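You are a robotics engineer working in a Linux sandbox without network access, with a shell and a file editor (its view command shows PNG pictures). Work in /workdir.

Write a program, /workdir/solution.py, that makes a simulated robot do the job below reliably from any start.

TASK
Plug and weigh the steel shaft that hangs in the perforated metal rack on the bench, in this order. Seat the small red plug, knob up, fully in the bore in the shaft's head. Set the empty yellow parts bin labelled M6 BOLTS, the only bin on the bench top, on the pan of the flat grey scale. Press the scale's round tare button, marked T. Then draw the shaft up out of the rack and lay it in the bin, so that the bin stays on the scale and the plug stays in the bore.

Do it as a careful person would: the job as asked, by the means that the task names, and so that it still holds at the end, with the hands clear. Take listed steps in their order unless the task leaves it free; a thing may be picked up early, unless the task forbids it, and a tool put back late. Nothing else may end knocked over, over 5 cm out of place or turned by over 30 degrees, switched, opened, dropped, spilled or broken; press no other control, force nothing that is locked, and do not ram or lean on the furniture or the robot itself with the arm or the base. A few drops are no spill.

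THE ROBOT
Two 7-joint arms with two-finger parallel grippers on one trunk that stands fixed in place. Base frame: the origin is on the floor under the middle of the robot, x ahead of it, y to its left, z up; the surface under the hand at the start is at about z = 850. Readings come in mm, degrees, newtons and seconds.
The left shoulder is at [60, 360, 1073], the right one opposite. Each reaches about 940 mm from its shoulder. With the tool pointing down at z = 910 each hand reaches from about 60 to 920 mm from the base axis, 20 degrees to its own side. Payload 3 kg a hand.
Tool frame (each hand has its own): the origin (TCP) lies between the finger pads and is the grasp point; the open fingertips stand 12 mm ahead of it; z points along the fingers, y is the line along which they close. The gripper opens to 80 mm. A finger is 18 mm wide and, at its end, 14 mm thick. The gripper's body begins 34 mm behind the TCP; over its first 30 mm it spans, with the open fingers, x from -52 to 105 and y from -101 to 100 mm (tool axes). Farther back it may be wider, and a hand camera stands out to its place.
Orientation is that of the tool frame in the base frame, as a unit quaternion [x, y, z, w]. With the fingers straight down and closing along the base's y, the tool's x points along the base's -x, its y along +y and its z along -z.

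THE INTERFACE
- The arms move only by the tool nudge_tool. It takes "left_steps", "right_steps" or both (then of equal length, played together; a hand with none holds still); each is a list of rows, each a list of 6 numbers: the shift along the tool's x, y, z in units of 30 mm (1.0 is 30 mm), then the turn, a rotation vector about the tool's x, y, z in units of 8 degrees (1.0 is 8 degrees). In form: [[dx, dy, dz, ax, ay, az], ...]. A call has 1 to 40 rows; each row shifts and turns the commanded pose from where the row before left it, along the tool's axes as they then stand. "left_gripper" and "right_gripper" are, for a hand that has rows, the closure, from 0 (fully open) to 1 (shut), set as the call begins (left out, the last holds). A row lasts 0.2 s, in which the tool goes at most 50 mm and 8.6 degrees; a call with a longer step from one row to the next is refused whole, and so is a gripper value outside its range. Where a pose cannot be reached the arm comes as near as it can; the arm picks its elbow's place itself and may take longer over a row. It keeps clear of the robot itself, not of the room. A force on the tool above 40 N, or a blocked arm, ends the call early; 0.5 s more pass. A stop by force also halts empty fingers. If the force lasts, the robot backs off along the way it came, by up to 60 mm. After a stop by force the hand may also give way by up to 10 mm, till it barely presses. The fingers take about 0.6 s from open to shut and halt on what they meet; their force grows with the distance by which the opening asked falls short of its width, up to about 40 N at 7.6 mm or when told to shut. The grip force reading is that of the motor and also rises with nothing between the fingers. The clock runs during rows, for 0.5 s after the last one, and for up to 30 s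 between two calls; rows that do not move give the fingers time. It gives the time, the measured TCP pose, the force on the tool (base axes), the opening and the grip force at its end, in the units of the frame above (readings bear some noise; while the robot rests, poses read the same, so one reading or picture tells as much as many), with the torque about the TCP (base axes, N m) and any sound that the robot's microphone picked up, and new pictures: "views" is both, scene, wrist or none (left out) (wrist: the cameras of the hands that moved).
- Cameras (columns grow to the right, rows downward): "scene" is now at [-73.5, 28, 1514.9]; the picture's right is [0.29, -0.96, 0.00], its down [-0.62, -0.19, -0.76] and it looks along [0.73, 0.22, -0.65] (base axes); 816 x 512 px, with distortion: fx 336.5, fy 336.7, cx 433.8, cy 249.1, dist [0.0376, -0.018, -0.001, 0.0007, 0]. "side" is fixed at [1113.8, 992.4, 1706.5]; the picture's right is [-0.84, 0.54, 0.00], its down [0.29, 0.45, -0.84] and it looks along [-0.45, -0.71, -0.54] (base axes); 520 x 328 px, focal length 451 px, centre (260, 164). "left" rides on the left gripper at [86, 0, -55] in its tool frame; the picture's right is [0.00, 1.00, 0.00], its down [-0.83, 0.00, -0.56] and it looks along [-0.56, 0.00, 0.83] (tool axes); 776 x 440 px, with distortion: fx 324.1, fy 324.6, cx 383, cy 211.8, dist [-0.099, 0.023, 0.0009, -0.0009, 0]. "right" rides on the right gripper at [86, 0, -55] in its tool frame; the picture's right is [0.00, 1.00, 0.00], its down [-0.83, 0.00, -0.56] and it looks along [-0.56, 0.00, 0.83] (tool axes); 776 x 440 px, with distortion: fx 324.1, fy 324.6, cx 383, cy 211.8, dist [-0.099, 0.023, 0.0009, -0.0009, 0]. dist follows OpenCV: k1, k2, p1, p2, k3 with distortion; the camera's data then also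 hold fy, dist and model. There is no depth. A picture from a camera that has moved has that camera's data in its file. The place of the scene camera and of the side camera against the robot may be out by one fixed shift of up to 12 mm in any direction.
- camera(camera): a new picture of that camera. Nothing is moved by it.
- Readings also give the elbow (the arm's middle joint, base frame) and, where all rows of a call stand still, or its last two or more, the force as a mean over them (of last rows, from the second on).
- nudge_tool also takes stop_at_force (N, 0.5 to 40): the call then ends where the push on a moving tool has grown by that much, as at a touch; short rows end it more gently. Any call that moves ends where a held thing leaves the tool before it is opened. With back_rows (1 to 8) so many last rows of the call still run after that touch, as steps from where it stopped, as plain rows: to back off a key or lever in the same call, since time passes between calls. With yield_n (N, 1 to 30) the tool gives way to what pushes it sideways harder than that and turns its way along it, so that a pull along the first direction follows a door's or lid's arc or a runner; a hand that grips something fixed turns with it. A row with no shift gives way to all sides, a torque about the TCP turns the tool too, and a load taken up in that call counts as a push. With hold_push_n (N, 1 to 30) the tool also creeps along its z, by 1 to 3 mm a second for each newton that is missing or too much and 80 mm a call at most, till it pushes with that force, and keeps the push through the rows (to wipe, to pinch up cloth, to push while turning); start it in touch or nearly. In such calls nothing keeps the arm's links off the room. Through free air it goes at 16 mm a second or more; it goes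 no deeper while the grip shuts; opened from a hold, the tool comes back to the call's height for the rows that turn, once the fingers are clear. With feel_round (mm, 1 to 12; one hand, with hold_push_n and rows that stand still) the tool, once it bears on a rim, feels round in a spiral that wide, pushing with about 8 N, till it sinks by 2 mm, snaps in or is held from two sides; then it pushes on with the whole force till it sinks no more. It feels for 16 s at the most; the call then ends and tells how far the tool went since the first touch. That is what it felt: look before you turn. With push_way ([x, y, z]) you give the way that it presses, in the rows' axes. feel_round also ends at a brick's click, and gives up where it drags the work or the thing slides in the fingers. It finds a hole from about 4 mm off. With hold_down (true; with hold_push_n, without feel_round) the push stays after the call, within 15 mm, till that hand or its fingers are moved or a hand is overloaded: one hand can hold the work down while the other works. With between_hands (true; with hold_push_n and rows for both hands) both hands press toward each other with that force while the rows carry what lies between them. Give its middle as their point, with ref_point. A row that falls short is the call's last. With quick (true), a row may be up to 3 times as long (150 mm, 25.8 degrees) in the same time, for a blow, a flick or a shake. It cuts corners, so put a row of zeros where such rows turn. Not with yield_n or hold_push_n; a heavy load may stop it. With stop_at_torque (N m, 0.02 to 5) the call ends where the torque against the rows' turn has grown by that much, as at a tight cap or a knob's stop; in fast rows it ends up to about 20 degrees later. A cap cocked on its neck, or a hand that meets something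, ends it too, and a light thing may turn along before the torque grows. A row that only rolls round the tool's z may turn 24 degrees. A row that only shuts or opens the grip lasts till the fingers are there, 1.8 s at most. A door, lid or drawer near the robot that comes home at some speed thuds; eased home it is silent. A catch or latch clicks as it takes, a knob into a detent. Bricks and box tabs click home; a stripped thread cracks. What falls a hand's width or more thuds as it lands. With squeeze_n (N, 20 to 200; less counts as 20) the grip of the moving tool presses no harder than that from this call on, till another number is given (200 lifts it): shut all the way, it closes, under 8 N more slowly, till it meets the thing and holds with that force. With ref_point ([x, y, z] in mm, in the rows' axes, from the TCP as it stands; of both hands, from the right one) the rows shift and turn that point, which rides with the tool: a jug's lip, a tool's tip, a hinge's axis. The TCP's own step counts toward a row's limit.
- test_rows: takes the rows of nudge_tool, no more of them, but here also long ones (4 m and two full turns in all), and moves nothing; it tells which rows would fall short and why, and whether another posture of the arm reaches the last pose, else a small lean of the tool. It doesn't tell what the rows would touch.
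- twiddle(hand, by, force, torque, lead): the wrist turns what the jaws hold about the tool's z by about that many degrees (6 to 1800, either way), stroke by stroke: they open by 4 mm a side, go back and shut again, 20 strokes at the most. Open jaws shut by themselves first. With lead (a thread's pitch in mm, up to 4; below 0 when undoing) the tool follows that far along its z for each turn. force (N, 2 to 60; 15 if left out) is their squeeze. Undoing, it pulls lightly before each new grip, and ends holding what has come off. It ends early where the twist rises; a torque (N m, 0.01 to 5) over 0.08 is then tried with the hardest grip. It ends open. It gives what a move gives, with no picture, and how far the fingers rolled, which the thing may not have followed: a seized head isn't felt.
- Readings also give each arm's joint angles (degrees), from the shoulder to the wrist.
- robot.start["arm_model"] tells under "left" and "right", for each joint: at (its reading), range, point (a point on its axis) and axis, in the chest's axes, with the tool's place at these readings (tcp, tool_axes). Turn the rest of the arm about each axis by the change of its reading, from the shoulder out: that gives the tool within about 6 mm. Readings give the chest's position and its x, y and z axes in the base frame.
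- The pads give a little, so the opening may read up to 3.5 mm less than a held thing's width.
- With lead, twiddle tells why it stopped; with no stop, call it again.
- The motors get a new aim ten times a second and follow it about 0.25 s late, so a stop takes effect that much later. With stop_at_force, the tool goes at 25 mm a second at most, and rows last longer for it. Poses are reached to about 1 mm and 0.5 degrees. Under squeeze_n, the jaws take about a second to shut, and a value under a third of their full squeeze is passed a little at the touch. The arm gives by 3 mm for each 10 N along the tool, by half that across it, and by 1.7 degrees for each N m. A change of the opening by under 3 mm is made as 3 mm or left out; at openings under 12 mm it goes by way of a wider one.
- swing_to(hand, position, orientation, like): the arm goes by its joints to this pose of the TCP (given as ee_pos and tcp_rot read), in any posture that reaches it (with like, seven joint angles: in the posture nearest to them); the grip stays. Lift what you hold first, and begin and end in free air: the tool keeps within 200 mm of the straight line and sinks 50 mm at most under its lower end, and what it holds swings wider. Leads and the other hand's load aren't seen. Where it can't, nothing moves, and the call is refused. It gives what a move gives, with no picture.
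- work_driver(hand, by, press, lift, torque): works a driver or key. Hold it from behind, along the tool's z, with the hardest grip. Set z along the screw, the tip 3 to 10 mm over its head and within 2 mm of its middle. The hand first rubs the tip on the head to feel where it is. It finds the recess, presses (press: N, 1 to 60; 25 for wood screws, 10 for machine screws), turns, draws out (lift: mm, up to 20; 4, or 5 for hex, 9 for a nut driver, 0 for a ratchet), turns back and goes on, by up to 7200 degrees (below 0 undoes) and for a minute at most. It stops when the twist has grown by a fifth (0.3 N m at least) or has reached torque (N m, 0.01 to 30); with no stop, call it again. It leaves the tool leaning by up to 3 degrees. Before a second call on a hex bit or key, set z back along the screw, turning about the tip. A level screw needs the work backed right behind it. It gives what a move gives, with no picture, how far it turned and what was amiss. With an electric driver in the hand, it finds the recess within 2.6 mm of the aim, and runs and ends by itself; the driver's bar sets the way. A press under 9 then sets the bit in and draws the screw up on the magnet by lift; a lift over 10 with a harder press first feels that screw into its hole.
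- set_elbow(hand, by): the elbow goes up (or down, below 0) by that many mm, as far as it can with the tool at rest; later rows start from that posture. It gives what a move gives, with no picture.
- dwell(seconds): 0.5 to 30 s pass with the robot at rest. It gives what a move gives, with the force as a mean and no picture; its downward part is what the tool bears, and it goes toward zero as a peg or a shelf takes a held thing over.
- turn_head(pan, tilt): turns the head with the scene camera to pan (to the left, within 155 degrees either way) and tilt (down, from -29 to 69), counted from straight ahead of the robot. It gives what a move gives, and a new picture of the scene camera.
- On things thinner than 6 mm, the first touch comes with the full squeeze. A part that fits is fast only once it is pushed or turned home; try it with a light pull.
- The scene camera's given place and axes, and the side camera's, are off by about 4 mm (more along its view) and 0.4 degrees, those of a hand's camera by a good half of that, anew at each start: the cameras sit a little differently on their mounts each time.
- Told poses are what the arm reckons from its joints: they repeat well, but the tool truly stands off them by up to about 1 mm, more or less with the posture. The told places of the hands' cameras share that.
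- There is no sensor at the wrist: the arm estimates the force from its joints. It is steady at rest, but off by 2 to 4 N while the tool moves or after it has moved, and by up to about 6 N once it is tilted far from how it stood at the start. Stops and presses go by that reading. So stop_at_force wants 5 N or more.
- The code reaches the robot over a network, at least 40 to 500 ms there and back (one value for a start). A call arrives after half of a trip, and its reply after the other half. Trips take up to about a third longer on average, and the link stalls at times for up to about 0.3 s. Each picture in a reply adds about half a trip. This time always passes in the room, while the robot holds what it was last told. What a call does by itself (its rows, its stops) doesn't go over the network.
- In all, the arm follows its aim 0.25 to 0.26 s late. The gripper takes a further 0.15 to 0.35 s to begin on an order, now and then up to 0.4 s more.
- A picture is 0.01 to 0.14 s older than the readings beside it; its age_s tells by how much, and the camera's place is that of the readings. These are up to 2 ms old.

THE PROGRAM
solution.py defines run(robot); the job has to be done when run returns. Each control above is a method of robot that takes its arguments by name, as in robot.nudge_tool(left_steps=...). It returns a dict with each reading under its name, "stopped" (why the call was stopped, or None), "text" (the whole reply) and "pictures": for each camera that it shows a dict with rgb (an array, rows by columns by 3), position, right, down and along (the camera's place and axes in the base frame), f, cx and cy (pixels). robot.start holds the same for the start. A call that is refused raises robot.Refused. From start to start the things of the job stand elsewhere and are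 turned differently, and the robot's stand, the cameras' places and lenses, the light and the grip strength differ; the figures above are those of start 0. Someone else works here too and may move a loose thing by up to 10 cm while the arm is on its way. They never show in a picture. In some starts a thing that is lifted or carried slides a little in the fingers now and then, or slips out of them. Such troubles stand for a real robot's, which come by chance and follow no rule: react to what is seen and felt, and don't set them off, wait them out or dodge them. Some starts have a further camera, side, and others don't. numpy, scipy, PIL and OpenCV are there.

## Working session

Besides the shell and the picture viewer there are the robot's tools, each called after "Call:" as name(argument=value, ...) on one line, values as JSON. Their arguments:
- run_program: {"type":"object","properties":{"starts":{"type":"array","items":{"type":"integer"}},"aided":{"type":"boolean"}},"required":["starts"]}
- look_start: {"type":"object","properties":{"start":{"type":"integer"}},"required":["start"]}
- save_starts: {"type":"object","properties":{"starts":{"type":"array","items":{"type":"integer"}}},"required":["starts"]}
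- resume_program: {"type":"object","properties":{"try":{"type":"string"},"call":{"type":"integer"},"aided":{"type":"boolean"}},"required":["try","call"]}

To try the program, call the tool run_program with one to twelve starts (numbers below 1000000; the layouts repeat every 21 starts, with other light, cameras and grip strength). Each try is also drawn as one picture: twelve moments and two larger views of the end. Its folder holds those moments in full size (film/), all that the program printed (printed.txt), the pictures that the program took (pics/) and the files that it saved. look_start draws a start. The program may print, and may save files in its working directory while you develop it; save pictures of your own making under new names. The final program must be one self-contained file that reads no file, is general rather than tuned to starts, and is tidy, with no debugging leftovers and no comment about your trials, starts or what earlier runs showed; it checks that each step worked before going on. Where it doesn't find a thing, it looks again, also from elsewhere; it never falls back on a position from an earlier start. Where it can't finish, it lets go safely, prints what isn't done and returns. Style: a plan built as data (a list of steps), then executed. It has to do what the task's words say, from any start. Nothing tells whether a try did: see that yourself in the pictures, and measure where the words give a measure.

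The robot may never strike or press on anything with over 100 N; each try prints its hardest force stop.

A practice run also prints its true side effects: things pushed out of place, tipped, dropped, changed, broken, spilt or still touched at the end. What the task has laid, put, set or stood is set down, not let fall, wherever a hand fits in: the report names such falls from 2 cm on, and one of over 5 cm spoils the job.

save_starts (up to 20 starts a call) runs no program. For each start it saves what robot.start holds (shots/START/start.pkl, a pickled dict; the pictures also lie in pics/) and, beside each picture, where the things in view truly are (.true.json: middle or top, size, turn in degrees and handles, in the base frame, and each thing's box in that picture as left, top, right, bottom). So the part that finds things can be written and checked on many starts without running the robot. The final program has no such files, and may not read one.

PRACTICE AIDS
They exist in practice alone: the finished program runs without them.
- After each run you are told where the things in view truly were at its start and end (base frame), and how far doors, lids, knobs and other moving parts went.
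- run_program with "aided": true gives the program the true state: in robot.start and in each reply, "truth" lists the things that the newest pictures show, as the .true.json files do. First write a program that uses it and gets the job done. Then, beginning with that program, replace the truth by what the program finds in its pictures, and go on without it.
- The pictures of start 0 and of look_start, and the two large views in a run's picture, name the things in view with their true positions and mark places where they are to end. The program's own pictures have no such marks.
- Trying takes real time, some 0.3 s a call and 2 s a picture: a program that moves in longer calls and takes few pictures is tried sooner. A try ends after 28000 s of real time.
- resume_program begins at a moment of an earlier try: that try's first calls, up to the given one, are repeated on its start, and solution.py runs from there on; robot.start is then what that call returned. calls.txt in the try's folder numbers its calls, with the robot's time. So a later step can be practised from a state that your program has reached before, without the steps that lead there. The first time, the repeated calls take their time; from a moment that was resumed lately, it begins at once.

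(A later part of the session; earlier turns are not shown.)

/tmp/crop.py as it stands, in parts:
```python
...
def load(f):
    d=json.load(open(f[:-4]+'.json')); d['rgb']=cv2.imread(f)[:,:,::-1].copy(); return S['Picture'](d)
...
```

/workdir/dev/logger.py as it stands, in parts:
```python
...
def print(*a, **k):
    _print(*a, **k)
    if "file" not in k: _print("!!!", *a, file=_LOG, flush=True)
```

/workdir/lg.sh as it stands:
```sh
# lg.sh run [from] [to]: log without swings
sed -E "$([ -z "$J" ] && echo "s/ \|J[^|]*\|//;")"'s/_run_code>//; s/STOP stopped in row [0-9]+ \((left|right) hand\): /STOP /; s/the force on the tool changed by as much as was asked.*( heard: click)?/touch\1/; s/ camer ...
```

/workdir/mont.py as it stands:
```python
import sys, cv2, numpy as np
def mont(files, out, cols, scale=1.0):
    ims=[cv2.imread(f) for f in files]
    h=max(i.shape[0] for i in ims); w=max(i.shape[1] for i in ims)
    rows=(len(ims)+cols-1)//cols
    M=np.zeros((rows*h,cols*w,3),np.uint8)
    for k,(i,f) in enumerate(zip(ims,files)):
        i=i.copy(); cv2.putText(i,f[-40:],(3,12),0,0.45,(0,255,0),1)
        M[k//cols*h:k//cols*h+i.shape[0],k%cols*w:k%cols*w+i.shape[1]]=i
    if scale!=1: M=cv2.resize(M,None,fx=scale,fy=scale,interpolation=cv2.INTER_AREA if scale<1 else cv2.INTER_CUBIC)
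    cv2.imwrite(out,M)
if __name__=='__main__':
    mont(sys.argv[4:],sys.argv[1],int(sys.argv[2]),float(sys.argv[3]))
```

```bash
cd /workdir && ls runs/050_start3000/film runs/050_start3001/film; cat shots/0/pics/000_scene.true.json | python3 -c "
import json,sys
for t in json.load(sys.stdin)['things']:
    if 'shaft' in t['name'] or 'rack' in t['name']: print(t)"; ls runs/050_start3001/pics | tail -8
```

```text
runs/050_start3000/film:
00_0s.png
01_22s.png
02_56s.png
03_79s.png
04_106s.png
05_135s.png
06_180s.png
07_235s.png
08_293s.png
09_363s.png
10_479s.png
11_571s.png

runs/050_start3001/film:
00_0s.png
01_18s.png
02_32s.png
03_49s.png
04_66s.png
05_82s.png
06_94s.png
07_118s.png
08_142s.png
09_168s.png
10_188s.png
11_217s.png
{'name': 'shaft bore at A4', 'top': [800.0, 182.0, 999.0], 'size': [28.0, 28.0], 'yaw': -90.0}
{'name': 'steel shaft', 'centre': [800.0, 182.0, 948.0], 'size': [47.0, 47.0, 180.0], 'yaw': -16.0, 'tilt': 0, 'foot_top_z': [858.0, 1038.0], 'box': [462, 173, 480, 224]}
120_right.json
120_right.png
140_right.json
140_right.png
141_right.json
141_right.png
143_right.json
143_right.png
```

View /workdir/runs/050_start3001/pics/141_right.png

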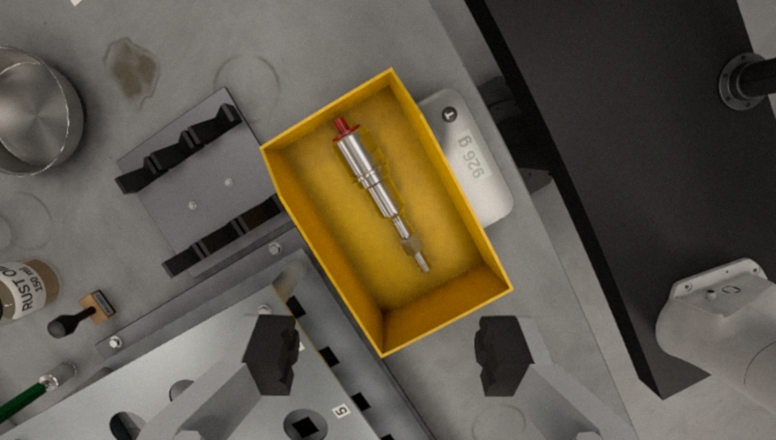

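Call:
run_program(starts=[3000,3012,3013,3014,3015,3016,3017,3018,3019,3020,3021,3022])

```text
start 3000: the program ran to its end; ended at 251 s after 134 calls; force stops 0; side effects: none; picture: runs/053_start3000/film.png
truly, at the start (base frame, mm): red bore plug middle [368.0, -259.0, 867.0], turned 34.0 degrees; shaft bore at A4 top [600.0, 282.0, 999.0], turned -90.0 degrees; yellow parts bin middle [409.0, 344.0, 893.0], turned 21.0 degrees; kitchen scale pan top [423.0, 70.0, 868.0], turned -90.0 degrees; kitchen scale tare button middle [319.0, 15.0, 869.0], slid to -0.0 (shut 0.0, open 2.0); steel shaft middle [600.0, 282.0, 948.0], turned -16.0 degrees; kitchen scale middle [405.0, 70.0, 859.0], turned -90.0 degrees; clamp wedge bolt middle [770.0, 640.0, 1138.0], slid to 0.0 (shut 0.0, open 72.0)
truly, at the end (base frame, mm): red bore plug middle [429.0, -19.0, 899.0], turned -4.0 degrees; shaft bore at A4 top [428.0, 22.0, 895.0], turned 180.0 degrees; yellow parts bin middle [425.0, 80.0, 911.0], turned 3.0 degrees; kitchen scale pan top [423.0, 70.0, 868.0], turned -90.0 degrees; kitchen scale tare button middle [319.0, 15.0, 869.0], slid to -0.0 (shut 0.0, open 2.0); steel shaft middle [427.0, 73.0, 889.0], turned -169.0 degrees
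truly, parts that move: kitchen scale tare button slides from 0 (shut) to 2 (open) mm: -0 at the start, -0 to 1.6 on the way, -0 at the end; clamp wedge bolt slides from 0 (shut) to 72 (open) mm: 0 at the start, 0 to 0 on the way, 0 at the end; right bench drawer slides from 0 (shut) to 340 (open) mm: 0 at the start, 0 to 0 on the way, 0 at the end; left bench drawer slides from 0 (shut) to 340 (open) mm: 0 at the start, 0 to 0 on the way, 0 at the end
seat the plug in the shaft's bore: the fingers have no good hold of the plug
Done.

start 3012: the program ran to its end; ended at 471 s after 288 calls; force stops 0; side effects: none; picture: runs/053_start3012/film.png
truly, at the start (base frame, mm): red bore plug middle [335.0, -274.0, 867.0], turned 65.0 degrees; shaft bore at A4 top [550.0, 232.0, 999.0], turned -90.0 degrees; yellow parts bin middle [357.0, 329.0, 893.0], turned -163.0 degrees; kitchen scale pan top [373.0, 20.0, 868.0], turned -90.0 degrees; kitchen scale tare button middle [269.0, -35.0, 869.0], slid to -0.0 (shut 0.0, open 2.0); steel shaft middle [550.0, 232.0, 948.0], turned -16.0 degrees; clamp wedge bolt middle [720.0, 590.0, 1138.0], slid to 0.0 (shut 0.0, open 72.0); red sealing clamp middle [791.0, 700.0, 1232.0], turned to 100.0 degrees (shut 0.0, open 100.0)
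truly, at the end (base frame, mm): red bore plug middle [551.0, 202.0, 1052.0], turned 81.0 degrees; shaft bore at A4 top [550.0, 217.0, 1014.0], turned -100.0 degrees; yellow parts bin middle [381.0, 24.0, 911.0], turned -179.0 degrees; kitchen scale pan top [373.0, 20.0, 868.0], turned -90.0 degrees; kitchen scale tare button middle [269.0, -35.0, 869.0], slid to -0.0 (shut 0.0, open 2.0); steel shaft middle [550.0, 236.0, 967.0], turned -24.0 degrees
truly, parts that move: kitchen scale tare button slides from 0 (shut) to 2 (open) mm: -0 at the start, -0 to 1.7 on the way, -0 at the end; clamp wedge bolt slides from 0 (shut) to 72 (open) mm: 0 at the start, 0 to 0 on the way, 0 at the end; red sealing clamp turns from 0 (shut) to 100 (open) degrees: 100 at the start, 100 to 100 on the way, 100 at the end; right bench drawer slides from 0 (shut) to 340 (open) mm: 0 at the start, 0 to 0 on the way, 0 at the end; left bench drawer slides from 0 (shut) to 340 (open) mm: 0 at the start, 0 to 0 on the way, 0 at the end
lay the shaft in the bin: the fingers have no good hold of the shaft
lay the shaft in the bin: the plugged shaft is neither in the rack nor in the bin
lay the shaft in the bin: the plugged shaft is neither in the rack nor in the bin
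lay the shaft in the bin: the plugged shaft is neither in the rack nor in the bin
lay the shaft in the bin: the plugged shaft is neither in the rack nor in the bin
lay the shaft in the bin: the plugged shaft is neither in the rack nor in the bin
lay the shaft in the bin: the plugged shaft is neither in the rack nor in the bin
lay the shaft in the bin: the plugged shaft is neither in the rack nor in the bin
lay the shaft in the bin: the plugged shaft is neither in the rack nor in the bin
lay the shaft in the bin: the plugged shaft is neither in the rack nor in the bin
lay the shaft in the bin: the plugged shaft is neither in the rack nor in the bin
lay the shaft in the bin: the plugged shaft is neither in the rack nor in the bin
Not done: lay the shaft in the bin

start 3013: the program ran to its end; ended at 207 s after 103 calls; force stops 0; side effects: none; picture: runs/053_start3013/film.png
truly, at the start (base frame, mm): red bore plug middle [445.0, -156.0, 867.0], turned -141.0 degrees; shaft bore at A4 top [750.0, 232.0, 999.0], turned -90.0 degrees; yellow parts bin middle [572.0, 330.0, 893.0], turned 180.0 degrees; kitchen scale pan top [573.0, 20.0, 868.0], turned -90.0 degrees; kitchen scale tare button middle [469.0, -35.0, 869.0], slid to -0.0 (shut 0.0, open 2.0); steel shaft middle [750.0, 232.0, 948.0], turned -16.0 degrees; kitchen scale middle [555.0, 20.0, 859.0], turned -90.0 degrees
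truly, at the end (base frame, mm): red bore plug middle [578.0, 116.0, 899.0], turned -8.0 degrees; shaft bore at A4 top [578.0, 75.0, 895.0], turned 1.0 degrees; yellow parts bin middle [584.0, 24.0, 911.0], turned -179.0 degrees; kitchen scale pan top [573.0, 20.0, 868.0], turned -90.0 degrees; kitchen scale tare button middle [469.0, -35.0, 869.0], slid to -0.0 (shut 0.0, open 2.0); steel shaft middle [578.0, 25.0, 890.0], turned 27.0 degrees
truly, parts that move: kitchen scale tare button slides from 0 (shut) to 2 (open) mm: -0 at the start, -0 to 1.6 on the way, -0 at the end; clamp wedge bolt slides from 0 (shut) to 72 (open) mm: 0 at the start, 0 to 0 on the way, 0 at the end; right bench drawer slides from 0 (shut) to 340 (open) mm: 0 at the start, 0 to 0 on the way, 0 at the end; left bench drawer slides from 0 (shut) to 340 (open) mm: 0 at the start, 0 to 0 on the way, 0 at the end
Done.

start 3014: the program ran to its end; ended at 568 s after 305 calls; force stops 0; side effects: none; picture: runs/053_start3014/film.png
truly, at the start (base frame, mm): red bore plug middle [641.0, -707.0, 867.0], turned -22.0 degrees; shaft bore at A4 top [750.0, -168.0, 999.0], turned -90.0 degrees; yellow parts bin middle [575.0, 42.0, 893.0], turned -169.0 degrees; kitchen scale pan top [573.0, -380.0, 868.0], turned -90.0 degrees; kitchen scale tare button middle [469.0, -435.0, 869.0], slid to -0.0 (shut 0.0, open 2.0); steel shaft middle [750.0, -168.0, 948.0], turned -16.0 degrees; kitchen scale middle [555.0, -380.0, 859.0], turned -90.0 degrees
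truly, at the end (base frame, mm): red bore plug middle [573.0, -467.0, 930.0], turned -39.0 degrees; shaft bore at A4 top [573.0, -427.0, 918.0], turned -180.0 degrees; yellow parts bin middle [572.0, -362.0, 911.0], turned 2.0 degrees; kitchen scale pan top [573.0, -380.0, 868.0], turned -90.0 degrees; kitchen scale tare button middle [469.0, -435.0, 869.0], slid to -0.0 (shut 0.0, open 2.0); steel shaft middle [573.0, -378.0, 904.0], turned -134.0 degrees
truly, parts that move: kitchen scale tare button slides from 0 (shut) to 2 (open) mm: -0 at the start, -0 to 1.8 on the way, -0 at the end; clamp wedge bolt slides from 0 (shut) to 72 (open) mm: 0 at the start, 0 to 0 on the way, 0 at the end; right bench drawer slides from 0 (shut) to 340 (open) mm: 0 at the start, 0 to 0 on the way, 0 at the end; leak tester start button slides from 0 (shut) to 4 (open) mm: -0 at the start, -0 to -0 on the way, -0 at the end; left bench drawer slides from 0 (shut) to 340 (open) mm: 0 at the start, 0 to 0 on the way, 0 at the end
lay the shaft in the bin: the plugged shaft is neither in the rack nor in the bin
lay the shaft in the bin: the plugged shaft is neither in the rack nor in the bin
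lay the shaft in the bin: the plugged shaft is neither in the rack nor in the bin
lay the shaft in the bin: the plugged shaft is neither in the rack nor in the bin
lay the shaft in the bin: the plugged shaft is neither in the rack nor in the bin
lay the shaft in the bin: the plugged shaft is neither in the rack nor in the bin
lay the shaft in the bin: the plugged shaft is neither in the rack nor in the bin
lay the shaft in the bin: the plugged shaft is neither in the rack nor in the bin
lay the shaft in the bin: the plugged shaft is neither in the rack nor in the bin
lay the shaft in the bin: the plugged shaft is neither in the rack nor in the bin
Not done: lay the shaft in the bin

start 3015: the program ran to its end; ended at 212 s after 101 calls; force stops 0; side effects: none; picture: runs/053_start3015/film.png
truly, at the start (base frame, mm): red bore plug middle [648.0, -243.0, 867.0], turned 110.0 degrees; shaft bore at A4 top [750.0, 332.0, 999.0], turned -90.0 degrees; yellow parts bin middle [538.0, 532.0, 893.0], turned -47.0 degrees; kitchen scale pan top [573.0, 120.0, 868.0], turned -90.0 degrees; kitchen scale tare button middle [469.0, 65.0, 869.0], slid to -0.0 (shut 0.0, open 2.0); steel shaft middle [750.0, 332.0, 948.0], turned -16.0 degrees; kitchen scale middle [555.0, 120.0, 859.0], turned -90.0 degrees
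truly, at the end (base frame, mm): red bore plug middle [572.0, 27.0, 899.0], turned 104.0 degrees; shaft bore at A4 top [573.0, 68.0, 895.0], turned -178.0 degrees; yellow parts bin middle [579.0, 128.0, 911.0], turned 1.0 degrees; kitchen scale pan top [573.0, 120.0, 868.0], turned -90.0 degrees; kitchen scale tare button middle [469.0, 65.0, 869.0], slid to -0.0 (shut 0.0, open 2.0); steel shaft middle [574.0, 118.0, 890.0], turned -28.0 degrees
truly, parts that move: kitchen scale tare button slides from 0 (shut) to 2 (open) mm: -0 at the start, -0 to 1.6 on the way, -0 at the end; right bench drawer slides from 0 (shut) to 340 (open) mm: 0 at the start, 0 to 0 on the way, 0 at the end; clamp wedge bolt slides from 0 (shut) to 72 (open) mm: 0 at the start, 0 to 0 on the way, 0 at the end; leak tester start button slides from 0 (shut) to 4 (open) mm: -0 at the start, -0 to -0 on the way, -0 at the end; left bench drawer slides from 0 (shut) to 340 (open) mm: 0 at the start, 0 to 0 on the way, 0 at the end; leak tester power switch turns from 0 (shut) to 90 (open) degrees: 0 at the start, 0 to 0 on the way, 0 at the end
Done.

start 3016: the program ran to its end; ended at 247 s after 135 calls; force stops 0; side effects: none; picture: runs/053_start3016/film.png
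truly, at the start (base frame, mm): red bore plug middle [581.0, -452.0, 867.0], turned 100.0 degrees; shaft bore at A4 top [750.0, -68.0, 999.0], turned -90.0 degrees; yellow parts bin middle [565.0, -41.0, 893.0], turned 3.0 degrees; kitchen scale pan top [573.0, -280.0, 868.0], turned -90.0 degrees; kitchen scale tare button middle [469.0, -335.0, 869.0], slid to -0.0 (shut 0.0, open 2.0); steel shaft middle [750.0, -68.0, 948.0], turned -16.0 degrees; clamp wedge bolt middle [920.0, 290.0, 1138.0], slid to 0.0 (shut 0.0, open 72.0); kitchen scale middle [555.0, -280.0, 859.0], turned -90.0 degrees
truly, at the end (base frame, mm): red bore plug middle [577.0, -369.0, 899.0], turned 170.0 degrees; shaft bore at A4 top [576.0, -328.0, 895.0], turned -178.0 degrees; yellow parts bin middle [576.0, -268.0, 911.0], turned 4.0 degrees; kitchen scale pan top [573.0, -280.0, 868.0], turned -90.0 degrees; kitchen scale tare button middle [469.0, -335.0, 869.0], slid to -0.0 (shut 0.0, open 2.0); steel shaft middle [575.0, -278.0, 890.0], turned -152.0 degrees
truly, parts that move: kitchen scale tare button slides from 0 (shut) to 2 (open) mm: -0 at the start, -0 to 1.5 on the way, -0 at the end; clamp wedge bolt slides from 0 (shut) to 72 (open) mm: 0 at the start, 0 to 0 on the way, 0 at the end; right bench drawer slides from 0 (shut) to 340 (open) mm: 0 at the start, 0 to 0 on the way, 0 at the end
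seat the plug in the shaft's bore: the fingers have no good hold of the plug
Done.

start 3017: the program ran to its end; ended at 183 s after 102 calls; force stops 0; side effects: none; picture: runs/053_start3017/film.png
truly, at the start (base frame, mm): red bore plug middle [575.0, -367.0, 867.0], turned 157.0 degrees; shaft bore at A4 top [750.0, 82.0, 999.0], turned -90.0 degrees; yellow parts bin middle [523.0, 196.0, 893.0], turned 55.0 degrees; kitchen scale pan top [573.0, -130.0, 868.0], turned -90.0 degrees; kitchen scale tare button middle [469.0, -185.0, 869.0], slid to -0.0 (shut 0.0, open 2.0); steel shaft middle [750.0, 82.0, 948.0], turned -16.0 degrees; kitchen scale middle [555.0, -130.0, 859.0], turned -90.0 degrees
truly, at the end (base frame, mm): red bore plug middle [571.0, -222.0, 899.0], turned 176.0 degrees; shaft bore at A4 top [571.0, -182.0, 895.0], turned 180.0 degrees; yellow parts bin middle [584.0, -125.0, 911.0], turned 1.0 degrees; kitchen scale pan top [573.0, -130.0, 868.0], turned -90.0 degrees; kitchen scale tare button middle [469.0, -185.0, 869.0], slid to -0.0 (shut 0.0, open 2.0); steel shaft middle [572.0, -131.0, 890.0], turned -154.0 degrees
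truly, parts that move: kitchen scale tare button slides from 0 (shut) to 2 (open) mm: -0 at the start, -0 to 1.6 on the way, -0 at the end; clamp wedge bolt slides from 0 (shut) to 72 (open) mm: 0 at the start, 0 to 0 on the way, 0 at the end; right bench drawer slides from 0 (shut) to 340 (open) mm: 0 at the start, 0 to 0 on the way, 0 at the end; left bench drawer slides from 0 (shut) to 340 (open) mm: 0 at the start, 0 to 0 on the way, 0 at the end
Done.

start 3018: the program ran to its end; ended at 281 s after 152 calls; force stops 0; side effects: none; picture: runs/053_start3018/film.png
truly, at the start (base frame, mm): red bore plug middle [378.0, -870.0, 867.0], turned -86.0 degrees; shaft bore at A4 top [550.0, -368.0, 999.0], turned -90.0 degrees; yellow parts bin middle [381.0, -145.0, 893.0], turned -170.0 degrees; kitchen scale pan top [373.0, -580.0, 868.0], turned -90.0 degrees; kitchen scale tare button middle [269.0, -635.0, 869.0], slid to -0.0 (shut 0.0, open 2.0); steel shaft middle [550.0, -368.0, 948.0], turned -16.0 degrees; clamp wedge bolt middle [720.0, -10.0, 1138.0], slid to 0.0 (shut 0.0, open 72.0); red sealing clamp middle [791.0, 100.0, 1232.0], turned to 100.0 degrees (shut 0.0, open 100.0); leak tester start button middle [510.0, 128.0, 886.0], slid to -0.0 (shut 0.0, open 4.0); leak tester power switch middle [507.0, 177.0, 879.0], turned to 0.0 degrees (shut 0.0, open 90.0); laser marker door middle [590.0, 359.0, 1061.0], turned to 0.0 degrees (shut 0.0, open 115.0)
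truly, at the end (base frame, mm): red bore plug middle [376.0, -481.0, 899.0], turned 176.0 degrees; shaft bore at A4 top [376.0, -521.0, 895.0], turned -3.0 degrees; yellow parts bin middle [383.0, -578.0, 911.0], turned -179.0 degrees; kitchen scale pan top [373.0, -580.0, 868.0], turned -90.0 degrees; kitchen scale tare button middle [269.0, -635.0, 869.0], slid to -0.0 (shut 0.0, open 2.0); steel shaft middle [375.0, -572.0, 889.0], turned 9.0 degrees
truly, parts that move: kitchen scale tare button slides from 0 (shut) to 2 (open) mm: -0 at the start, -0 to 1.5 on the way, -0 at the end; clamp wedge bolt slides from 0 (shut) to 72 (open) mm: 0 at the start, 0 to 0 on the way, 0 at the end; red sealing clamp turns from 0 (shut) to 100 (open) degrees: 100 at the start, 100 to 100 on the way, 100 at the end; leak tester start button slides from 0 (shut) to 4 (open) mm: -0 at the start, -0 to -0 on the way, -0 at the end; leak tester power switch turns from 0 (shut) to 90 (open) degrees: 0 at the start, 0 to 0 on the way, 0 at the end; laser marker door turns from 0 (shut) to 115 (open) degrees: 0 at the start, 0 to 0 on the way, 0 at the end; right bench drawer slides from 0 (shut) to 340 (open) mm: 0 at the start, 0 to 0 on the way, 0 at the end; left bench drawer slides from 0 (shut) to 340 (open) mm: 0 at the start, 0 to 0 on the way, 0 at the end
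seat the plug in the shaft's bore: the fingers have no good hold of the plug
set the bin on the scale: the fingers have no good hold of the bin
set the bin on the scale: the fingers have no good hold of the bin
Done.

start 3019: the program ran to its end; ended at 167 s after 96 calls; force stops 0; side effects: none; picture: runs/053_start3019/film.png
truly, at the start (base frame, mm): red bore plug middle [523.0, -723.0, 867.0], turned -149.0 degrees; shaft bore at A4 top [750.0, -168.0, 999.0], turned -90.0 degrees; yellow parts bin middle [533.0, -90.0, 893.0], turned 46.0 degrees; kitchen scale pan top [573.0, -380.0, 868.0], turned -90.0 degrees; kitchen scale tare button middle [469.0, -435.0, 869.0], slid to -0.0 (shut 0.0, open 2.0); steel shaft middle [750.0, -168.0, 948.0], turned -16.0 degrees; clamp wedge bolt middle [920.0, 190.0, 1138.0], slid to 0.0 (shut 0.0, open 72.0)
truly, at the end (base frame, mm): red bore plug middle [571.0, -472.0, 899.0], turned -174.0 degrees; shaft bore at A4 top [571.0, -431.0, 895.0], turned 180.0 degrees; yellow parts bin middle [582.0, -375.0, 911.0], turned 1.0 degrees; kitchen scale pan top [573.0, -380.0, 868.0], turned -90.0 degrees; kitchen scale tare button middle [469.0, -435.0, 869.0], slid to -0.0 (shut 0.0, open 2.0); steel shaft middle [572.0, -380.0, 890.0], turned -154.0 degrees
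truly, parts that move: kitchen scale tare button slides from 0 (shut) to 2 (open) mm: -0 at the start, -0 to 1.8 on the way, -0 at the end; clamp wedge bolt slides from 0 (shut) to 72 (open) mm: 0 at the start, 0 to 0 on the way, 0 at the end; right bench drawer slides from 0 (shut) to 340 (open) mm: 0 at the start, 0 to 0 on the way, 0 at the end
Done.

start 3020: the program ran to its end; ended at 306 s after 151 calls; force stops 0; side effects: none; picture: runs/053_start3020/film.png
truly, at the start (base frame, mm): red bore plug middle [373.0, -395.0, 867.0], turned 55.0 degrees; shaft bore at A4 top [550.0, 32.0, 999.0], turned -90.0 degrees; yellow parts bin middle [349.0, 212.0, 893.0], turned -170.0 degrees; kitchen scale pan top [373.0, -180.0, 868.0], turned -90.0 degrees; kitchen scale tare button middle [269.0, -235.0, 869.0], slid to -0.0 (shut 0.0, open 2.0); steel shaft middle [550.0, 32.0, 948.0], turned -16.0 degrees; clamp wedge bolt middle [720.0, 390.0, 1138.0], slid to 0.0 (shut 0.0, open 72.0); red sealing clamp middle [791.0, 500.0, 1232.0], turned to 100.0 degrees (shut 0.0, open 100.0); kitchen scale middle [355.0, -180.0, 859.0], turned -90.0 degrees
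truly, at the end (base frame, mm): red bore plug middle [371.0, -85.0, 899.0], turned -179.0 degrees; shaft bore at A4 top [371.0, -126.0, 895.0], turned 1.0 degrees; yellow parts bin middle [382.0, -181.0, 911.0], turned -179.0 degrees; kitchen scale pan top [373.0, -180.0, 868.0], turned -90.0 degrees; kitchen scale tare button middle [269.0, -235.0, 869.0], slid to -0.0 (shut 0.0, open 2.0); steel shaft middle [372.0, -177.0, 890.0], turned 28.0 degrees
truly, parts that move: kitchen scale tare button slides from 0 (shut) to 2 (open) mm: -0 at the start, -0 to 1.7 on the way, -0 at the end; clamp wedge bolt slides from 0 (shut) to 72 (open) mm: 0 at the start, 0 to 0 on the way, 0 at the end; red sealing clamp turns from 0 (shut) to 100 (open) degrees: 100 at the start, 100 to 100 on the way, 100 at the end; right bench drawer slides from 0 (shut) to 340 (open) mm: 0 at the start, 0 to 0 on the way, 0 at the end; leak tester start button slides from 0 (shut) to 4 (open) mm: -0 at the start, -0 to -0 on the way, -0 at the end; left bench drawer slides from 0 (shut) to 340 (open) mm: 0 at the start, 0 to 0 on the way, 0 at the end
lay the shaft in the bin: no arm can lay the shaft in the bin where it stands
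Done.

start 3021: the program ran to its end; ended at 200 s after 112 calls; force stops 0; side effects: none; picture: runs/053_start3021/film.png
truly, at the start (base frame, mm): red bore plug middle [368.0, -259.0, 867.0], turned 34.0 degrees; shaft bore at A4 top [600.0, 282.0, 999.0], turned -90.0 degrees; yellow parts bin middle [409.0, 344.0, 893.0], turned 21.0 degrees; kitchen scale pan top [423.0, 70.0, 868.0], turned -90.0 degrees; kitchen scale tare button middle [319.0, 15.0, 869.0], slid to -0.0 (shut 0.0, open 2.0); steel shaft middle [600.0, 282.0, 948.0], turned -16.0 degrees; kitchen scale middle [405.0, 70.0, 859.0], turned -90.0 degrees
truly, at the end (base frame, mm): red bore plug middle [428.0, -19.0, 900.0], turned -18.0 degrees; shaft bore at A4 top [427.0, 22.0, 895.0], turned 179.0 degrees; yellow parts bin middle [435.0, 72.0, 911.0], turned 0.0 degrees; kitchen scale pan top [423.0, 70.0, 868.0], turned -90.0 degrees; kitchen scale tare button middle [319.0, 15.0, 869.0], slid to -0.0 (shut 0.0, open 2.0); steel shaft middle [426.0, 73.0, 889.0], turned -169.0 degrees
truly, parts that move: kitchen scale tare button slides from 0 (shut) to 2 (open) mm: -0 at the start, -0 to 1.7 on the way, -0 at the end; clamp wedge bolt slides from 0 (shut) to 72 (open) mm: 0 at the start, 0 to 0 on the way, 0 at the end; right bench drawer slides from 0 (shut) to 340 (open) mm: 0 at the start, 0 to 0 on the way, 0 at the end; left bench drawer slides from 0 (shut) to 340 (open) mm: 0 at the start, 0 to 0 on the way, 0 at the end
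Done.

start 3022: the program ran to its end; ended at 209 s after 117 calls; force stops 0; side effects: none; picture: runs/053_start3022/film.png
truly, at the start (base frame, mm): red bore plug middle [371.0, -447.0, 867.0], turned 56.0 degrees; shaft bore at A4 top [600.0, 82.0, 999.0], turned -90.0 degrees; yellow parts bin middle [415.0, 344.0, 893.0], turned -23.0 degrees; kitchen scale pan top [423.0, -130.0, 868.0], turned -90.0 degrees; kitchen scale tare button middle [319.0, -185.0, 869.0], slid to -0.0 (shut 0.0, open 2.0); steel shaft middle [600.0, 82.0, 948.0], turned -16.0 degrees; clamp wedge bolt middle [770.0, 440.0, 1138.0], slid to 0.0 (shut 0.0, open 72.0); kitchen scale middle [405.0, -130.0, 859.0], turned -90.0 degrees; red sealing clamp middle [841.0, 550.0, 1232.0], turned to 100.0 degrees (shut 0.0, open 100.0)
truly, at the end (base frame, mm): red bore plug middle [426.0, -218.0, 899.0], turned 0.0 degrees; shaft bore at A4 top [425.0, -178.0, 895.0], turned 180.0 degrees; yellow parts bin middle [432.0, -126.0, 911.0], turned 1.0 degrees; kitchen scale pan top [423.0, -130.0, 868.0], turned -90.0 degrees; kitchen scale tare button middle [319.0, -185.0, 869.0], slid to -0.0 (shut 0.0, open 2.0); steel shaft middle [423.0, -127.0, 889.0], turned -169.0 degrees
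truly, parts that move: kitchen scale tare button slides from 0 (shut) to 2 (open) mm: -0 at the start, -0 to 1.7 on the way, -0 at the end; clamp wedge bolt slides from 0 (shut) to 72 (open) mm: 0 at the start, 0 to 0 on the way, 0 at the end; red sealing clamp turns from 0 (shut) to 100 (open) degrees: 100 at the start, 100 to 100 on the way, 100 at the end; right bench drawer slides from 0 (shut) to 340 (open) mm: 0 at the start, 0 to 0 on the way, 0 at the end; leak tester start button slides from 0 (shut) to 4 (open) mm: -0 at the start, -0 to -0 on the way, -0 at the end; leak tester power switch turns from 0 (shut) to 90 (open) degrees: 0 at the start, 0 to 0 on the way, 0 at the end; left bench drawer slides from 0 (shut) to 340 (open) mm: 0 at the start, 0 to 0 on the way, 0 at the end
Done.
```

```bash
cd /workdir && grep -n "lay_shaft>grasp" runs/053_start3012/log.txt runs/053_start3014/log.txt | cut -c1-80; sh lg.sh 053_start3012 70 112; echo ======; sh lg.sh 053_start3014 55 140
```

```text
runs/053_start3012/log.txt:126: 91 t=167 lay_shaft>grasp>grip l [ 551.1  233.2 1
runs/053_start3014/log.txt:119: 84 t=171 lay_shaft>grasp>grip r [ 750.  -168.5 1
 70 t=128 close_up>inspect>picture 'left'}
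      find_scale -> [368.8  20.3 868. ] yaw 1.5 (0.6s)
      text_width -> 48.5 (0.0s)
 74 t=136 press_tare>begin>can_follow test ok
 75 t=138 attempt>press_tare>move l [262.2 -37.3 895.5] F[ 1.  -0.4  0.1] g0.0
 76 t=141 attempt>press_tare>feel l [261.9 -37.4 883.1] F[ 1.9 -1.1  3.5] g0.0 STOP touch
 77 t=142 attempt>press_tare>rise l [262.5 -37.  907.5] F[ 0.9 -1.3 -0.5] g0.0
 78 t=144 attempt>press_tare>move l [251.3 -38.4 996.1] F[ 1.3 -1.5  0. ] g0.0
 79 t=146 attempt>press_tare>grip l [251.4 -38.4 996. ] F[ 1.4 -1.6  0.1] g80.0
 81 t=148 close_up>inspect>picture 'left'}
      find_scale -> [372.7  24.4 868. ] yaw 1.5 (0.7s)
      text_width -> 28.5 (0.0s)
      choose(120) -> ('left', 11, 'azimuth=16 spin=180 early=0') (1.0s)
 83 t=154 travel>travel>swing l [ 375.8   26.5 1168.4] F[-0.8 -2.5  2.3] g80.0 dJ12
 84 t=154 close_up>inspect>picture 'left'}
        share 0.95/0.65
      find_bin -> [378.7  23.4 868. ] yaw 90.3 (0.1s)
 87 t=160 lay_shaft>begin>can_follow test ok
 88 t=160 attempt>lay_shaft>picture 'left'}
 89 t=162 attempt>lay_shaft>move l [ 523.2  225.3 1039.9] F[ 2.2 -2.3  0.3] g80.0
 90 t=165 attempt>lay_shaft>feel l [ 551.1  233.3 1021.8] F[ 1.2 -2.7  1.6] g80.0
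 91 t=167 lay_shaft>grasp>grip l [ 551.1  233.2 1022. ] F[ 2.3 -3.9  1.2] g43.7
 92 t=169 lay_shaft>carry>move l [ 551.1  233.2 1152.1] F[ 1.3 -2.3  0.6] g0.0 STOP the held thing left the tool; the commanded pose is now the measured one
!!! lay the shaft in the bin: the fingers have no good hold of the shaft
      choose(120) -> ('left', 11, 'azimuth=31 spin=180 early=0') (1.0s)
 95 t=176 close_up>inspect>picture 'left'}
        share 0.96/0.65
      find_bin -> [378.7  23.5 868. ] yaw 90.4 (0.2s)
 98 t=182 lay_shaft>begin>can_follow test ok
 99 t=182 attempt>lay_shaft>picture 'left'}
102 t=186 lay_shaft>inspect>picture 'left'}
      find_bore -> None (0.0s)
106 t=194 close_up>inspect>picture 'right'}
        share 0.94/0.65
      find_bin -> [378.9  24.3 868. ] yaw 90.6 (0.1s)
107 t=194 lay_shaft>shaft_is_in_bin>picture 'right'}
      shows_laid_plug -> False (0.1s)
109 t=197 close_up>inspect>picture 'right'}
      find_scale -> [369.7  24.3 868. ] yaw 1.5 (0.7s)
      text_width -> 29.5 (0.0s)
!!! lay the shaft in the bin: the plugged shaft is neither in the rack nor in the bin
110 t=200 attempt>make_safe>rise r [ 279.7   22.  1097.1] F[-1.4  0.8  0.6] g35.9
      choose(120) -> ('left', 11, 'azimuth=61 spin=180 early=0') (1.1s)
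======
 55 t=120 move_bin>carry>move r [ 582.  -259.3  954.7] F[-0.3  1.  -2. ] g2.9
 56 t=122 move_bin>settle>feel r [ 582.1 -258.9  939.2] F[ 0.  -0.3 -0.5] g2.9 STOP touch
 57 t=124 move_bin>settle>feel r [ 582.5 -259.3  939.2] F[0.  0.2 0.2] g2.9 STOP touch
 58 t=126 move_bin>release>grip r [ 582.  -259.2  939.2] F[0.3 0.4 2. ] g35.8
 59 t=127 place_bin>move_bin>rise r [ 581.4 -259.4  984. ] F[ 1.4  0.1 -0.1] g35.8
 60 t=129 place_bin>move_bin>move r [ 582.4 -259.3 1069.3] F[-0.5  1.2 -0.6] g35.8
 62 t=131 close_up>inspect>picture 'right'}
        share 0.95/0.65
      find_bin -> [ 582.4 -380.2  868. ] yaw -89.7 (0.1s)
 64 t=135 close_up>inspect>picture 'right'}
      find_scale -> [ 572.  -374.5  868. ] yaw 2.1 (0.6s)
      text_width -> 48.0 (0.0s)
 67 t=140 press_tare>begin>can_follow test ok
 68 t=142 attempt>press_tare>move r [ 470.6 -433.   895.1] F[0.4 1.9 1.2] g0.0
 69 t=145 attempt>press_tare>feel r [ 470.4 -433.   883.7] F[-0.3  1.7  1.4] g0.0 STOP touch
 70 t=146 attempt>press_tare>rise r [ 470.2 -432.6  908.4] F[0.3 1.2 0. ] g0.0
 71 t=148 attempt>press_tare>move r [ 460.2 -434.3  995.6] F[1.4 2.7 0. ] g0.0
 72 t=151 attempt>press_tare>grip r [ 460.4 -434.3  995.4] F[ 1.3  2.7 -0.1] g80.0
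 75 t=155 close_up>inspect>picture 'right'}
      find_scale -> [ 572.  -374.5  868. ] yaw 2.1 (0.6s)
      text_width -> 28.0 (0.0s)
      choose(120) -> ('right', 12, 'azimuth=1 spin=180 early=0') (0.9s)
 77 t=159 close_up>inspect>picture 'right'}
        share 0.94/0.65
      find_bin -> [ 583. -380.  868.] yaw -90.0 (0.1s)
 80 t=164 lay_shaft>begin>can_follow test ok
 81 t=164 attempt>lay_shaft>picture 'right'}
 82 t=166 attempt>lay_shaft>move r [ 719.7 -168.6 1039.6] F[0.6 3.  1.6] g80.0
 83 t=169 attempt>lay_shaft>feel r [ 750.1 -168.8 1022.5] F[0.5 3.3 0.4] g80.0
 84 t=171 lay_shaft>grasp>grip r [ 750.  -168.5 1022.7] F[0.8 3.6 0.7] g43.2
 85 t=173 lay_shaft>carry>move r [ 749.6 -168.5 1175.6] F[ 0.4  4.2 -8.7] g43.2
 86 t=176 lower_shaft>carry>move r [ 573.9 -287.3 1051.2] F[ 0.1  1.5 -9. ] g43.2
 87 t=179 lower_shaft>settle>feel r [ 573.4 -286.9 1036.8] F[ 1.8  1.9 -7.7] g43.2 STOP touch
 88 t=180 lower_shaft>settle>feel r [ 573.5 -287.4 1036.8] F[ 2.7  2.3 -8.5] g43.2 STOP touch
 89 t=186 lower_shaft>carry>move r [ 573.  -447.6  938.1] F[-1.5  0.7 -5.6] g43.2
 90 t=188 lower_shaft>settle>feel r [ 573.2 -452.4  926.9] F[-0.8  1.8 -2.9] g43.2 STOP touch
 91 t=190 lower_shaft>settle>feel r [ 573.6 -452.9  927.1] F[-1.4  0.2 -3.3] g43.2 STOP touch
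 92 t=192 lower_shaft>release>grip r [ 573.  -452.   926.2] F[-1.   1.1  0.8] g56.3
 93 t=193 lay_shaft>lower_shaft>rise r [ 572.3 -452.6  986.8] F[-1.3  1.2 -0.1] g56.3
 94 t=195 lay_shaft>lower_shaft>rise r [ 572.4 -453.  1087.1] F[-1.1  1.5 -0.5] g56.3
 96 t=198 close_up>inspect>picture 'right'}
        share 0.94/0.65
      find_bin -> [ 572.2 -362.5  868. ] yaw -87.5 (0.1s)
 97 t=198 attempt>shaft_is_in_bin>picture 'right'}
      shows_laid_plug -> False (0.1s)
 99 t=202 close_up>inspect>picture 'right'}
      find_scale -> [ 572.  -375.5  868. ] yaw 2.1 (0.7s)
      text_width -> 48.5 (0.0s)
      choose(120) -> ('right', 13, 'azimuth=1 spin=180 early=0') (1.1s)
101 t=207 close_up>inspect>picture 'right'}
        share 0.93/0.65
      find_bin -> [ 573.2 -362.9  868. ] yaw -87.8 (0.1s)
104 t=212 lay_shaft>begin>can_follow test ok
105 t=212 attempt>lay_shaft>picture 'right'}
106 t=215 travel>travel>swing r [ 685.5 -153.7 1175.4] F[1.7 1.9 0.1] g56.3 dJ13
107 t=215 lay_shaft>inspect>picture 'right'}
      find_bore -> None (0.0s)
109 t=218 close_up>inspect>picture 'right'}
        share 0.95/0.65
      find_bin -> [ 572.8 -362.4  868. ] yaw -87.4 (0.1s)
110 t=218 lay_shaft>shaft_is_in_bin>picture 'right'}
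      shows_laid_plug -> False (0.1s)
112 t=221 close_up>inspect>picture 'right'}
      find_scale -> [ 572.  -375.5  868. ] yaw 2.1 (0.7s)
      text_width -> 48.5 (0.0s)
!!! lay the shaft in the bin: the plugged shaft is neither in the rack nor in the bin
113 t=224 attempt>make_safe>rise r [ 477.7 -374.6 1098.5] F[-0.2  0.9  1. ] g56.3
      choose(120) -> ('right', 13, 'azimuth=1 spin=180 early=0') (0.8s)
115 t=227 close_up>inspect>picture 'right'}
        share 0.95/0.65
      find_bin -> [ 573.2 -362.7  868. ] yaw -87.8 (0.1s)
118 t=232 lay_shaft>begin>can_follow test ok
119 t=232 attempt>lay_shaft>picture 'right'}
121 t=234 lay_shaft>inspect>picture 'right'}
      find_bore -> None (0.0s)
123 t=237 close_up>inspect>picture 'right'}
        share 0.95/0.65
      find_bin -> [ 572.8 -362.3  868. ] yaw -87.4 (0.1s)
124 t=237 lay_shaft>shaft_is_in_bin>picture 'right'}
      shows_laid_plug -> False (0.1s)
126 t=241 close_up>inspect>picture 'right'}
      find_scale -> [ 572.  -374.5  868. ] yaw 2.1 (0.5s)
      text_width -> 48.0 (0.0s)
!!! lay the shaft in the bin: the plugged shaft is neither in the rack nor in the bin
127 t=243 attempt>make_safe>rise r [ 479.  -379.2 1098.9] F[-0.9  0.4 -0.3] g56.3
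      choose(120) -> ('right', 13, 'azimuth=1 spin=180 early=0') (0.8s)
129 t=246 close_up>inspect>picture 'right'}
        share 0.95/0.65
      find_bin -> [ 573.4 -362.7  868. ] yaw -87.7 (0.1s)
132 t=251 lay_shaft>begin>can_follow test ok
133 t=251 attempt>lay_shaft>picture 'right'}
135 t=254 lay_shaft>inspect>picture 'right'}
      find_bore -> None (0.0s)
136 t=257 travel>travel>swing r [ 570.9 -366.8 1167.8] F[ 0.4  0.6 -0.6] g56.3 dJ13
137 t=257 close_up>inspect>picture 'right'}
        share 0.94/0.65
      find_bin -> [ 573.5 -361.7  868. ] yaw -87.7 (0.1s)
138 t=257 lay_shaft>shaft_is_in_bin>picture 'right'}
      shows_laid_plug -> True (0.1s)
140 t=261 close_up>inspect>picture 'right'}
      find_scale -> [ 572.1 -377.4  868. ] yaw 1.1 (0.5s)
      text_width -> 48.0 (0.0s)
```

```bash
cd /workdir && sh lg.sh 053_start3020 50 150 | grep -v "swing"
```

```text
 50 t=101 move_bin>begin>can_follow test ok
 51 t=103 place_bin>move_bin>move l [367.1  94.8 976.2] F[-0.4 -0.5  0.9] g59.8
 52 t=103 place_bin>move_bin>picture 'left'}
        share 0.83/0.4
      refit_bin -> [347.3 211.7 850. ] yaw 99.8 (0.0s)
 53 t=105 place_bin>move_bin>move l [366.9  94.9 956.2] F[0.3 0.7 1.5] g59.8
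 54 t=107 place_bin>move_bin>feel l [367.6  94.5 920.9] F[0.2 0.4 0.6] g59.8
 55 t=110 move_bin>grasp>grip l [367.6  94.5 921.1] F[0.2 0.6 1. ] g2.9
 56 t=114 move_bin>carry>move l [ 383.9 -301.2  955.7] F[ 1.   1.  -1.9] g2.9
 57 t=117 move_bin>settle>feel l [ 385.2 -301.3  939.4] F[ 0.8 -0.3  0.6] g2.9 STOP touch
 58 t=119 move_bin>settle>feel l [ 384.6 -301.7  939. ] F[ 0.6  0.2 -1.5] g2.9 STOP touch
 59 t=121 move_bin>release>grip l [ 384.6 -300.5  939.3] F[ 1.6 -1.2 -1.4] g35.9
 60 t=122 place_bin>move_bin>rise l [ 384.5 -300.8  984.1] F[-0.2 -0.2 -2.4] g35.9
 61 t=124 place_bin>move_bin>move l [ 384.6 -302.  1068.4] F[0.5 0.4 0.6] g35.9
 65 t=132 close_up>inspect>picture 'right'}
        share 0.96/0.65
      find_bin -> [ 387.  -179.5  868. ] yaw 89.7 (0.1s)
 67 t=135 close_up>inspect>picture 'right'}
      find_scale -> [ 370.9 -174.5  868. ] yaw 2.0 (0.6s)
      text_width -> 48.0 (0.0s)
 72 t=147 press_tare>begin>can_follow test ok
 73 t=150 attempt>press_tare>move l [ 269.8 -233.3  896.1] F[-0.2 -1.1  0.9] g0.0
 74 t=153 attempt>press_tare>feel l [ 269.5 -233.5  883.9] F[ 0.5 -0.4  2.5] g0.0 STOP touch
 75 t=154 attempt>press_tare>rise l [ 269.6 -232.8  908.4] F[-0.2 -1.8 -0.1] g0.0
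 76 t=156 attempt>press_tare>move l [ 258.7 -233.7  996.2] F[ 0.1 -0.5 -1.9] g0.0
 77 t=158 attempt>press_tare>grip l [ 258.6 -233.7  996.2] F[ 0.  -0.5 -2.1] g79.8
 80 t=162 close_up>inspect>picture 'left'}
      find_scale -> [ 370.  -177.5  868. ] yaw 0.9 (0.6s)
      text_width -> 28.5 (0.0s)
      choose(114) -> None (0.8s)
!!! lay the shaft in the bin: no arm can lay the shaft in the bin where it stands
 81 t=165 attempt>make_safe>rise l [ 277.6 -177.6 1098.4] F[ 0.4 -1.  -0.9] g79.8
 84 t=169 close_up>inspect>picture 'left'}
      find_scale -> [ 371.1 -178.5  868. ] yaw 0.9 (0.6s)
      text_width -> 28.5 (0.0s)
 88 t=178 close_up>inspect>picture 'right'}
        share 0.95/0.65
      find_bin -> [ 387.  -179.3  868. ] yaw 89.7 (0.1s)
      choose(114) -> ('left', 10, 'azimuth=-4 spin=180 early=0') (0.8s)
      choose(108) -> ('left', 10, 'azimuth=-4 spin=180 early=0') (1.0s)
      choose(72) -> ('left', 31, 'wall=1 spin=180 tilt=0 goal=91/0@[ 381.1 -178.3  868. ] sweep=1 under_way=None higher=0') (0.9s)
 92 t=189 move_bin>begin>can_follow test ok
 93 t=192 place_bin>move_bin>move l [ 313.7 -184.6  993.3] F[ 0.7 -0.2  1.3] g59.6
 94 t=192 place_bin>move_bin>picture 'left'}
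        share 0.83/0.4
      refit_bin -> [ 387.3 -176.6  868. ] yaw 89.7 (0.0s)
 95 t=193 place_bin>move_bin>move l [ 313.7 -183.7  974. ] F[ 0.2  0.1 -0.2] g59.6
 96 t=196 place_bin>move_bin>feel l [ 313.1 -183.5  938.6] F[0.7 0.6 2.2] g59.6
 97 t=198 move_bin>grasp>grip l [ 313.1 -183.6  938.7] F[0.5 0.6 2.3] g2.9
 98 t=201 move_bin>carry>move l [ 307.7 -184.7  955.3] F[-0.1  0.1 -1.8] g2.9
 99 t=203 move_bin>settle>feel l [ 307.9 -185.   938.9] F[ 0.3 -1.1 -1.7] g2.9 STOP touch
100 t=204 move_bin>settle>feel l [ 308.  -184.5  938.9] F[-0.5  1.4 -0.8] g2.9 STOP touch
101 t=207 move_bin>release>grip l [ 308.  -184.6  939. ] F[ 0.8  1.  -0.1] g35.9
102 t=208 place_bin>move_bin>rise l [ 307.9 -184.8  984.1] F[ 1.6  0.6 -1.1] g35.9
103 t=210 place_bin>move_bin>move l [ 307.7 -184.4 1068.4] F[ 1.   0.2 -0.7] g35.9
107 t=218 close_up>inspect>picture 'right'}
        share 0.95/0.65
      find_bin -> [ 381.5 -178.4  868. ] yaw 91.3 (0.1s)
109 t=220 close_up>inspect>picture 'right'}
      find_scale -> [ 370.9 -174.5  868. ] yaw 2.0 (0.7s)
      text_width -> 28.5 (0.0s)
114 t=231 press_tare>begin>can_follow test ok
115 t=233 attempt>press_tare>move l [ 268.  -233.1  896. ] F[0.2 0.2 0.9] g0.0
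116 t=236 attempt>press_tare>feel l [ 269.  -233.1  884.2] F[-0.1  0.6  1.1] g0.0 STOP touch
117 t=238 attempt>press_tare>rise l [ 268.8 -233.6  908. ] F[ 0.7  1.1 -1.2] g0.0
118 t=240 attempt>press_tare>move l [ 259.1 -233.8  996.3] F[-0.1 -0.9 -1.8] g0.0
119 t=242 attempt>press_tare>grip l [ 259.1 -233.9  996.1] F[ 0.  -0.5 -1.7] g80.0
123 t=248 close_up>inspect>picture 'left'}
      find_scale -> [ 370.  -177.4  868. ] yaw 1.0 (0.7s)
      text_width -> 28.5 (0.0s)
      choose(108) -> ('left', 10, 'azimuth=-4 spin=180 early=0') (0.8s)
125 t=252 close_up>inspect>picture 'left'}
        share 0.93/0.65
      find_bin -> [ 380.5 -177.4  868. ] yaw 91.0 (0.1s)
128 t=257 lay_shaft>begin>can_follow test ok
129 t=257 attempt>lay_shaft>picture 'left'}
130 t=260 attempt>lay_shaft>move l [ 521.8   32.7 1039.6] F[-0.5  0.6 -1.1] g80.0
131 t=262 attempt>lay_shaft>feel l [ 552.1   30.6 1022.6] F[-1.6 -0.3 -0.5] g80.0
132 t=264 lay_shaft>grasp>grip l [ 552.1   30.8 1021.7] F[-0.2 -1.3 -1.4] g43.0
133 t=267 lay_shaft>carry>move l [ 551.6   30.6 1176.1] F[ -0.2   0.9 -11.1] g43.0
134 t=270 lower_shaft>carry>move l [ 372.1 -270.5 1051.6] F[ -1.9  -0.8 -10.8] g43.0
135 t=273 lower_shaft>settle>feel l [ 372.  -271.1 1034.7] F[-0.7 -0.7 -8.3] g43.0 STOP touch
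136 t=274 lower_shaft>settle>feel l [ 372.3 -271.1 1034.7] F[ 0.2 -1.4 -7.1] g43.0 STOP touch
137 t=280 lower_shaft>carry>move l [ 369.8 -111.5  938.2] F[ 0.2  1.2 -4.4] g43.0
138 t=284 lower_shaft>settle>feel l [ 369.3 -103.1  914.3] F[ 0.   1.5 -2.4] g43.0 STOP touch
139 t=285 lower_shaft>settle>feel l [ 369.2 -102.9  913.8] F[ 0.8  0.5 -6.1] g43.0 STOP touch
140 t=287 lower_shaft>release>grip l [ 369.2 -103.6  913.7] F[ 1.7 -1.3  0.6] g56.1
141 t=289 lay_shaft>lower_shaft>rise l [ 368.9 -103.6  973.5] F[1.4 1.1 0.5] g56.1
142 t=290 lay_shaft>lower_shaft>rise l [ 369.  -103.4 1073.8] F[ 1.6  0.5 -0.3] g56.1
146 t=297 close_up>inspect>picture 'right'}
        share 0.94/0.65
      find_bin -> [ 382.1 -179.5  868. ] yaw 91.3 (0.1s)
147 t=297 attempt>shaft_is_in_bin>picture 'right'}
      shows_laid_plug -> True (0.1s)
149 t=300 close_up>inspect>picture 'right'}
      find_scale -> [ 370.9 -174.5  868. ] yaw 2.1 (0.5s)
      text_width -> 48.0 (0.0s)
!!! Done.
```

```bash
cd /workdir && python3 mont.py /tmp/m.png 2 1 runs/053_start3012/pics/088_left.png runs/053_start3012/pics/099_left.png runs/053_start3012/pics/102_left.png runs/053_start3014/pics/077_right.png runs/053_start3014/pics/097_right.png runs/053_start3014/pics/099_right.png; ls runs/053_start3014/pics | head -60 | tr '\n' ' '
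```

```text
000_left.json 000_left.png 000_right.json 000_right.png 000_scene.json 000_scene.png 000_side.json 000_side.png 004_scene.json 004_scene.png 006_right.json 006_right.png 009_right.json 009_right.png 012_right.json 012_right.png 017_right.json 017_right.png 023_right.json 023_right.png 032_right.json 032_right.png 045_right.json 045_right.png 052_left.json 052_left.png 056_left.json 056_left.png 065_right.json 065_right.png 082_right.json 082_right.png 084_right.json 084_right.png 097_right.json 097_right.png 100_right.json 100_right.png 104_right.json 104_right.png 122_right.json 122_right.png 123_right.json 123_right.png 126_right.json 126_right.png 128_right.json 128_right.png 133_right.json 133_right.png 135_right.json 135_right.png 137_right.json 137_right.png 138_right.json 138_right.png 141_right.json 141_right.png 144_right.json 144_right.png [ WARN:0@0.023] global loadsave.cpp:275 findDecoder imread_('runs/053_start3012/pics/099_left.png'): can't open/read file: check file path/integrity
[ WARN:0@0.023] global loadsave.cpp:275 findDecoder imread_('runs/053_start3012/pics/102_left.png'): can't open/read file: check file path/integrity
[ WARN:0@0.023] global loadsave.cpp:275 findDecoder imread_('runs/053_start3014/pics/077_right.png'): can't open/read file: check file path/integrity
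[ WARN:0@0.035] global loadsave.cpp:275 findDecoder imread_('runs/053_start3014/pics/099_right.png'): can't open/read file: check file path/integrity
Traceback (most recent call last):
  File "/workdir/mont.py", line 13, in <module>
    mont(sys.argv[4:],sys.argv[1],int(sys.argv[2]),float(sys.argv[3]))
    ~~~~^^^^^^^^^^^^^^^^^^^^^^^^^^^^^^^^^^^^^^^^^^^^^^^^^^^^^^^^^^^^^^
  File "/workdir/mont.py", line 4, in mont
    h=max(i.shape[0] for i in ims); w=max(i.shape[1] for i in ims)
  File "/workdir/mont.py", line 4, in <genexpr>
    h=max(i.shape[0] for i in ims); w=max(i.shape[1] for i in ims)
          ^^^^^^^
AttributeError: 'NoneType' object has no attribute 'shape'
```

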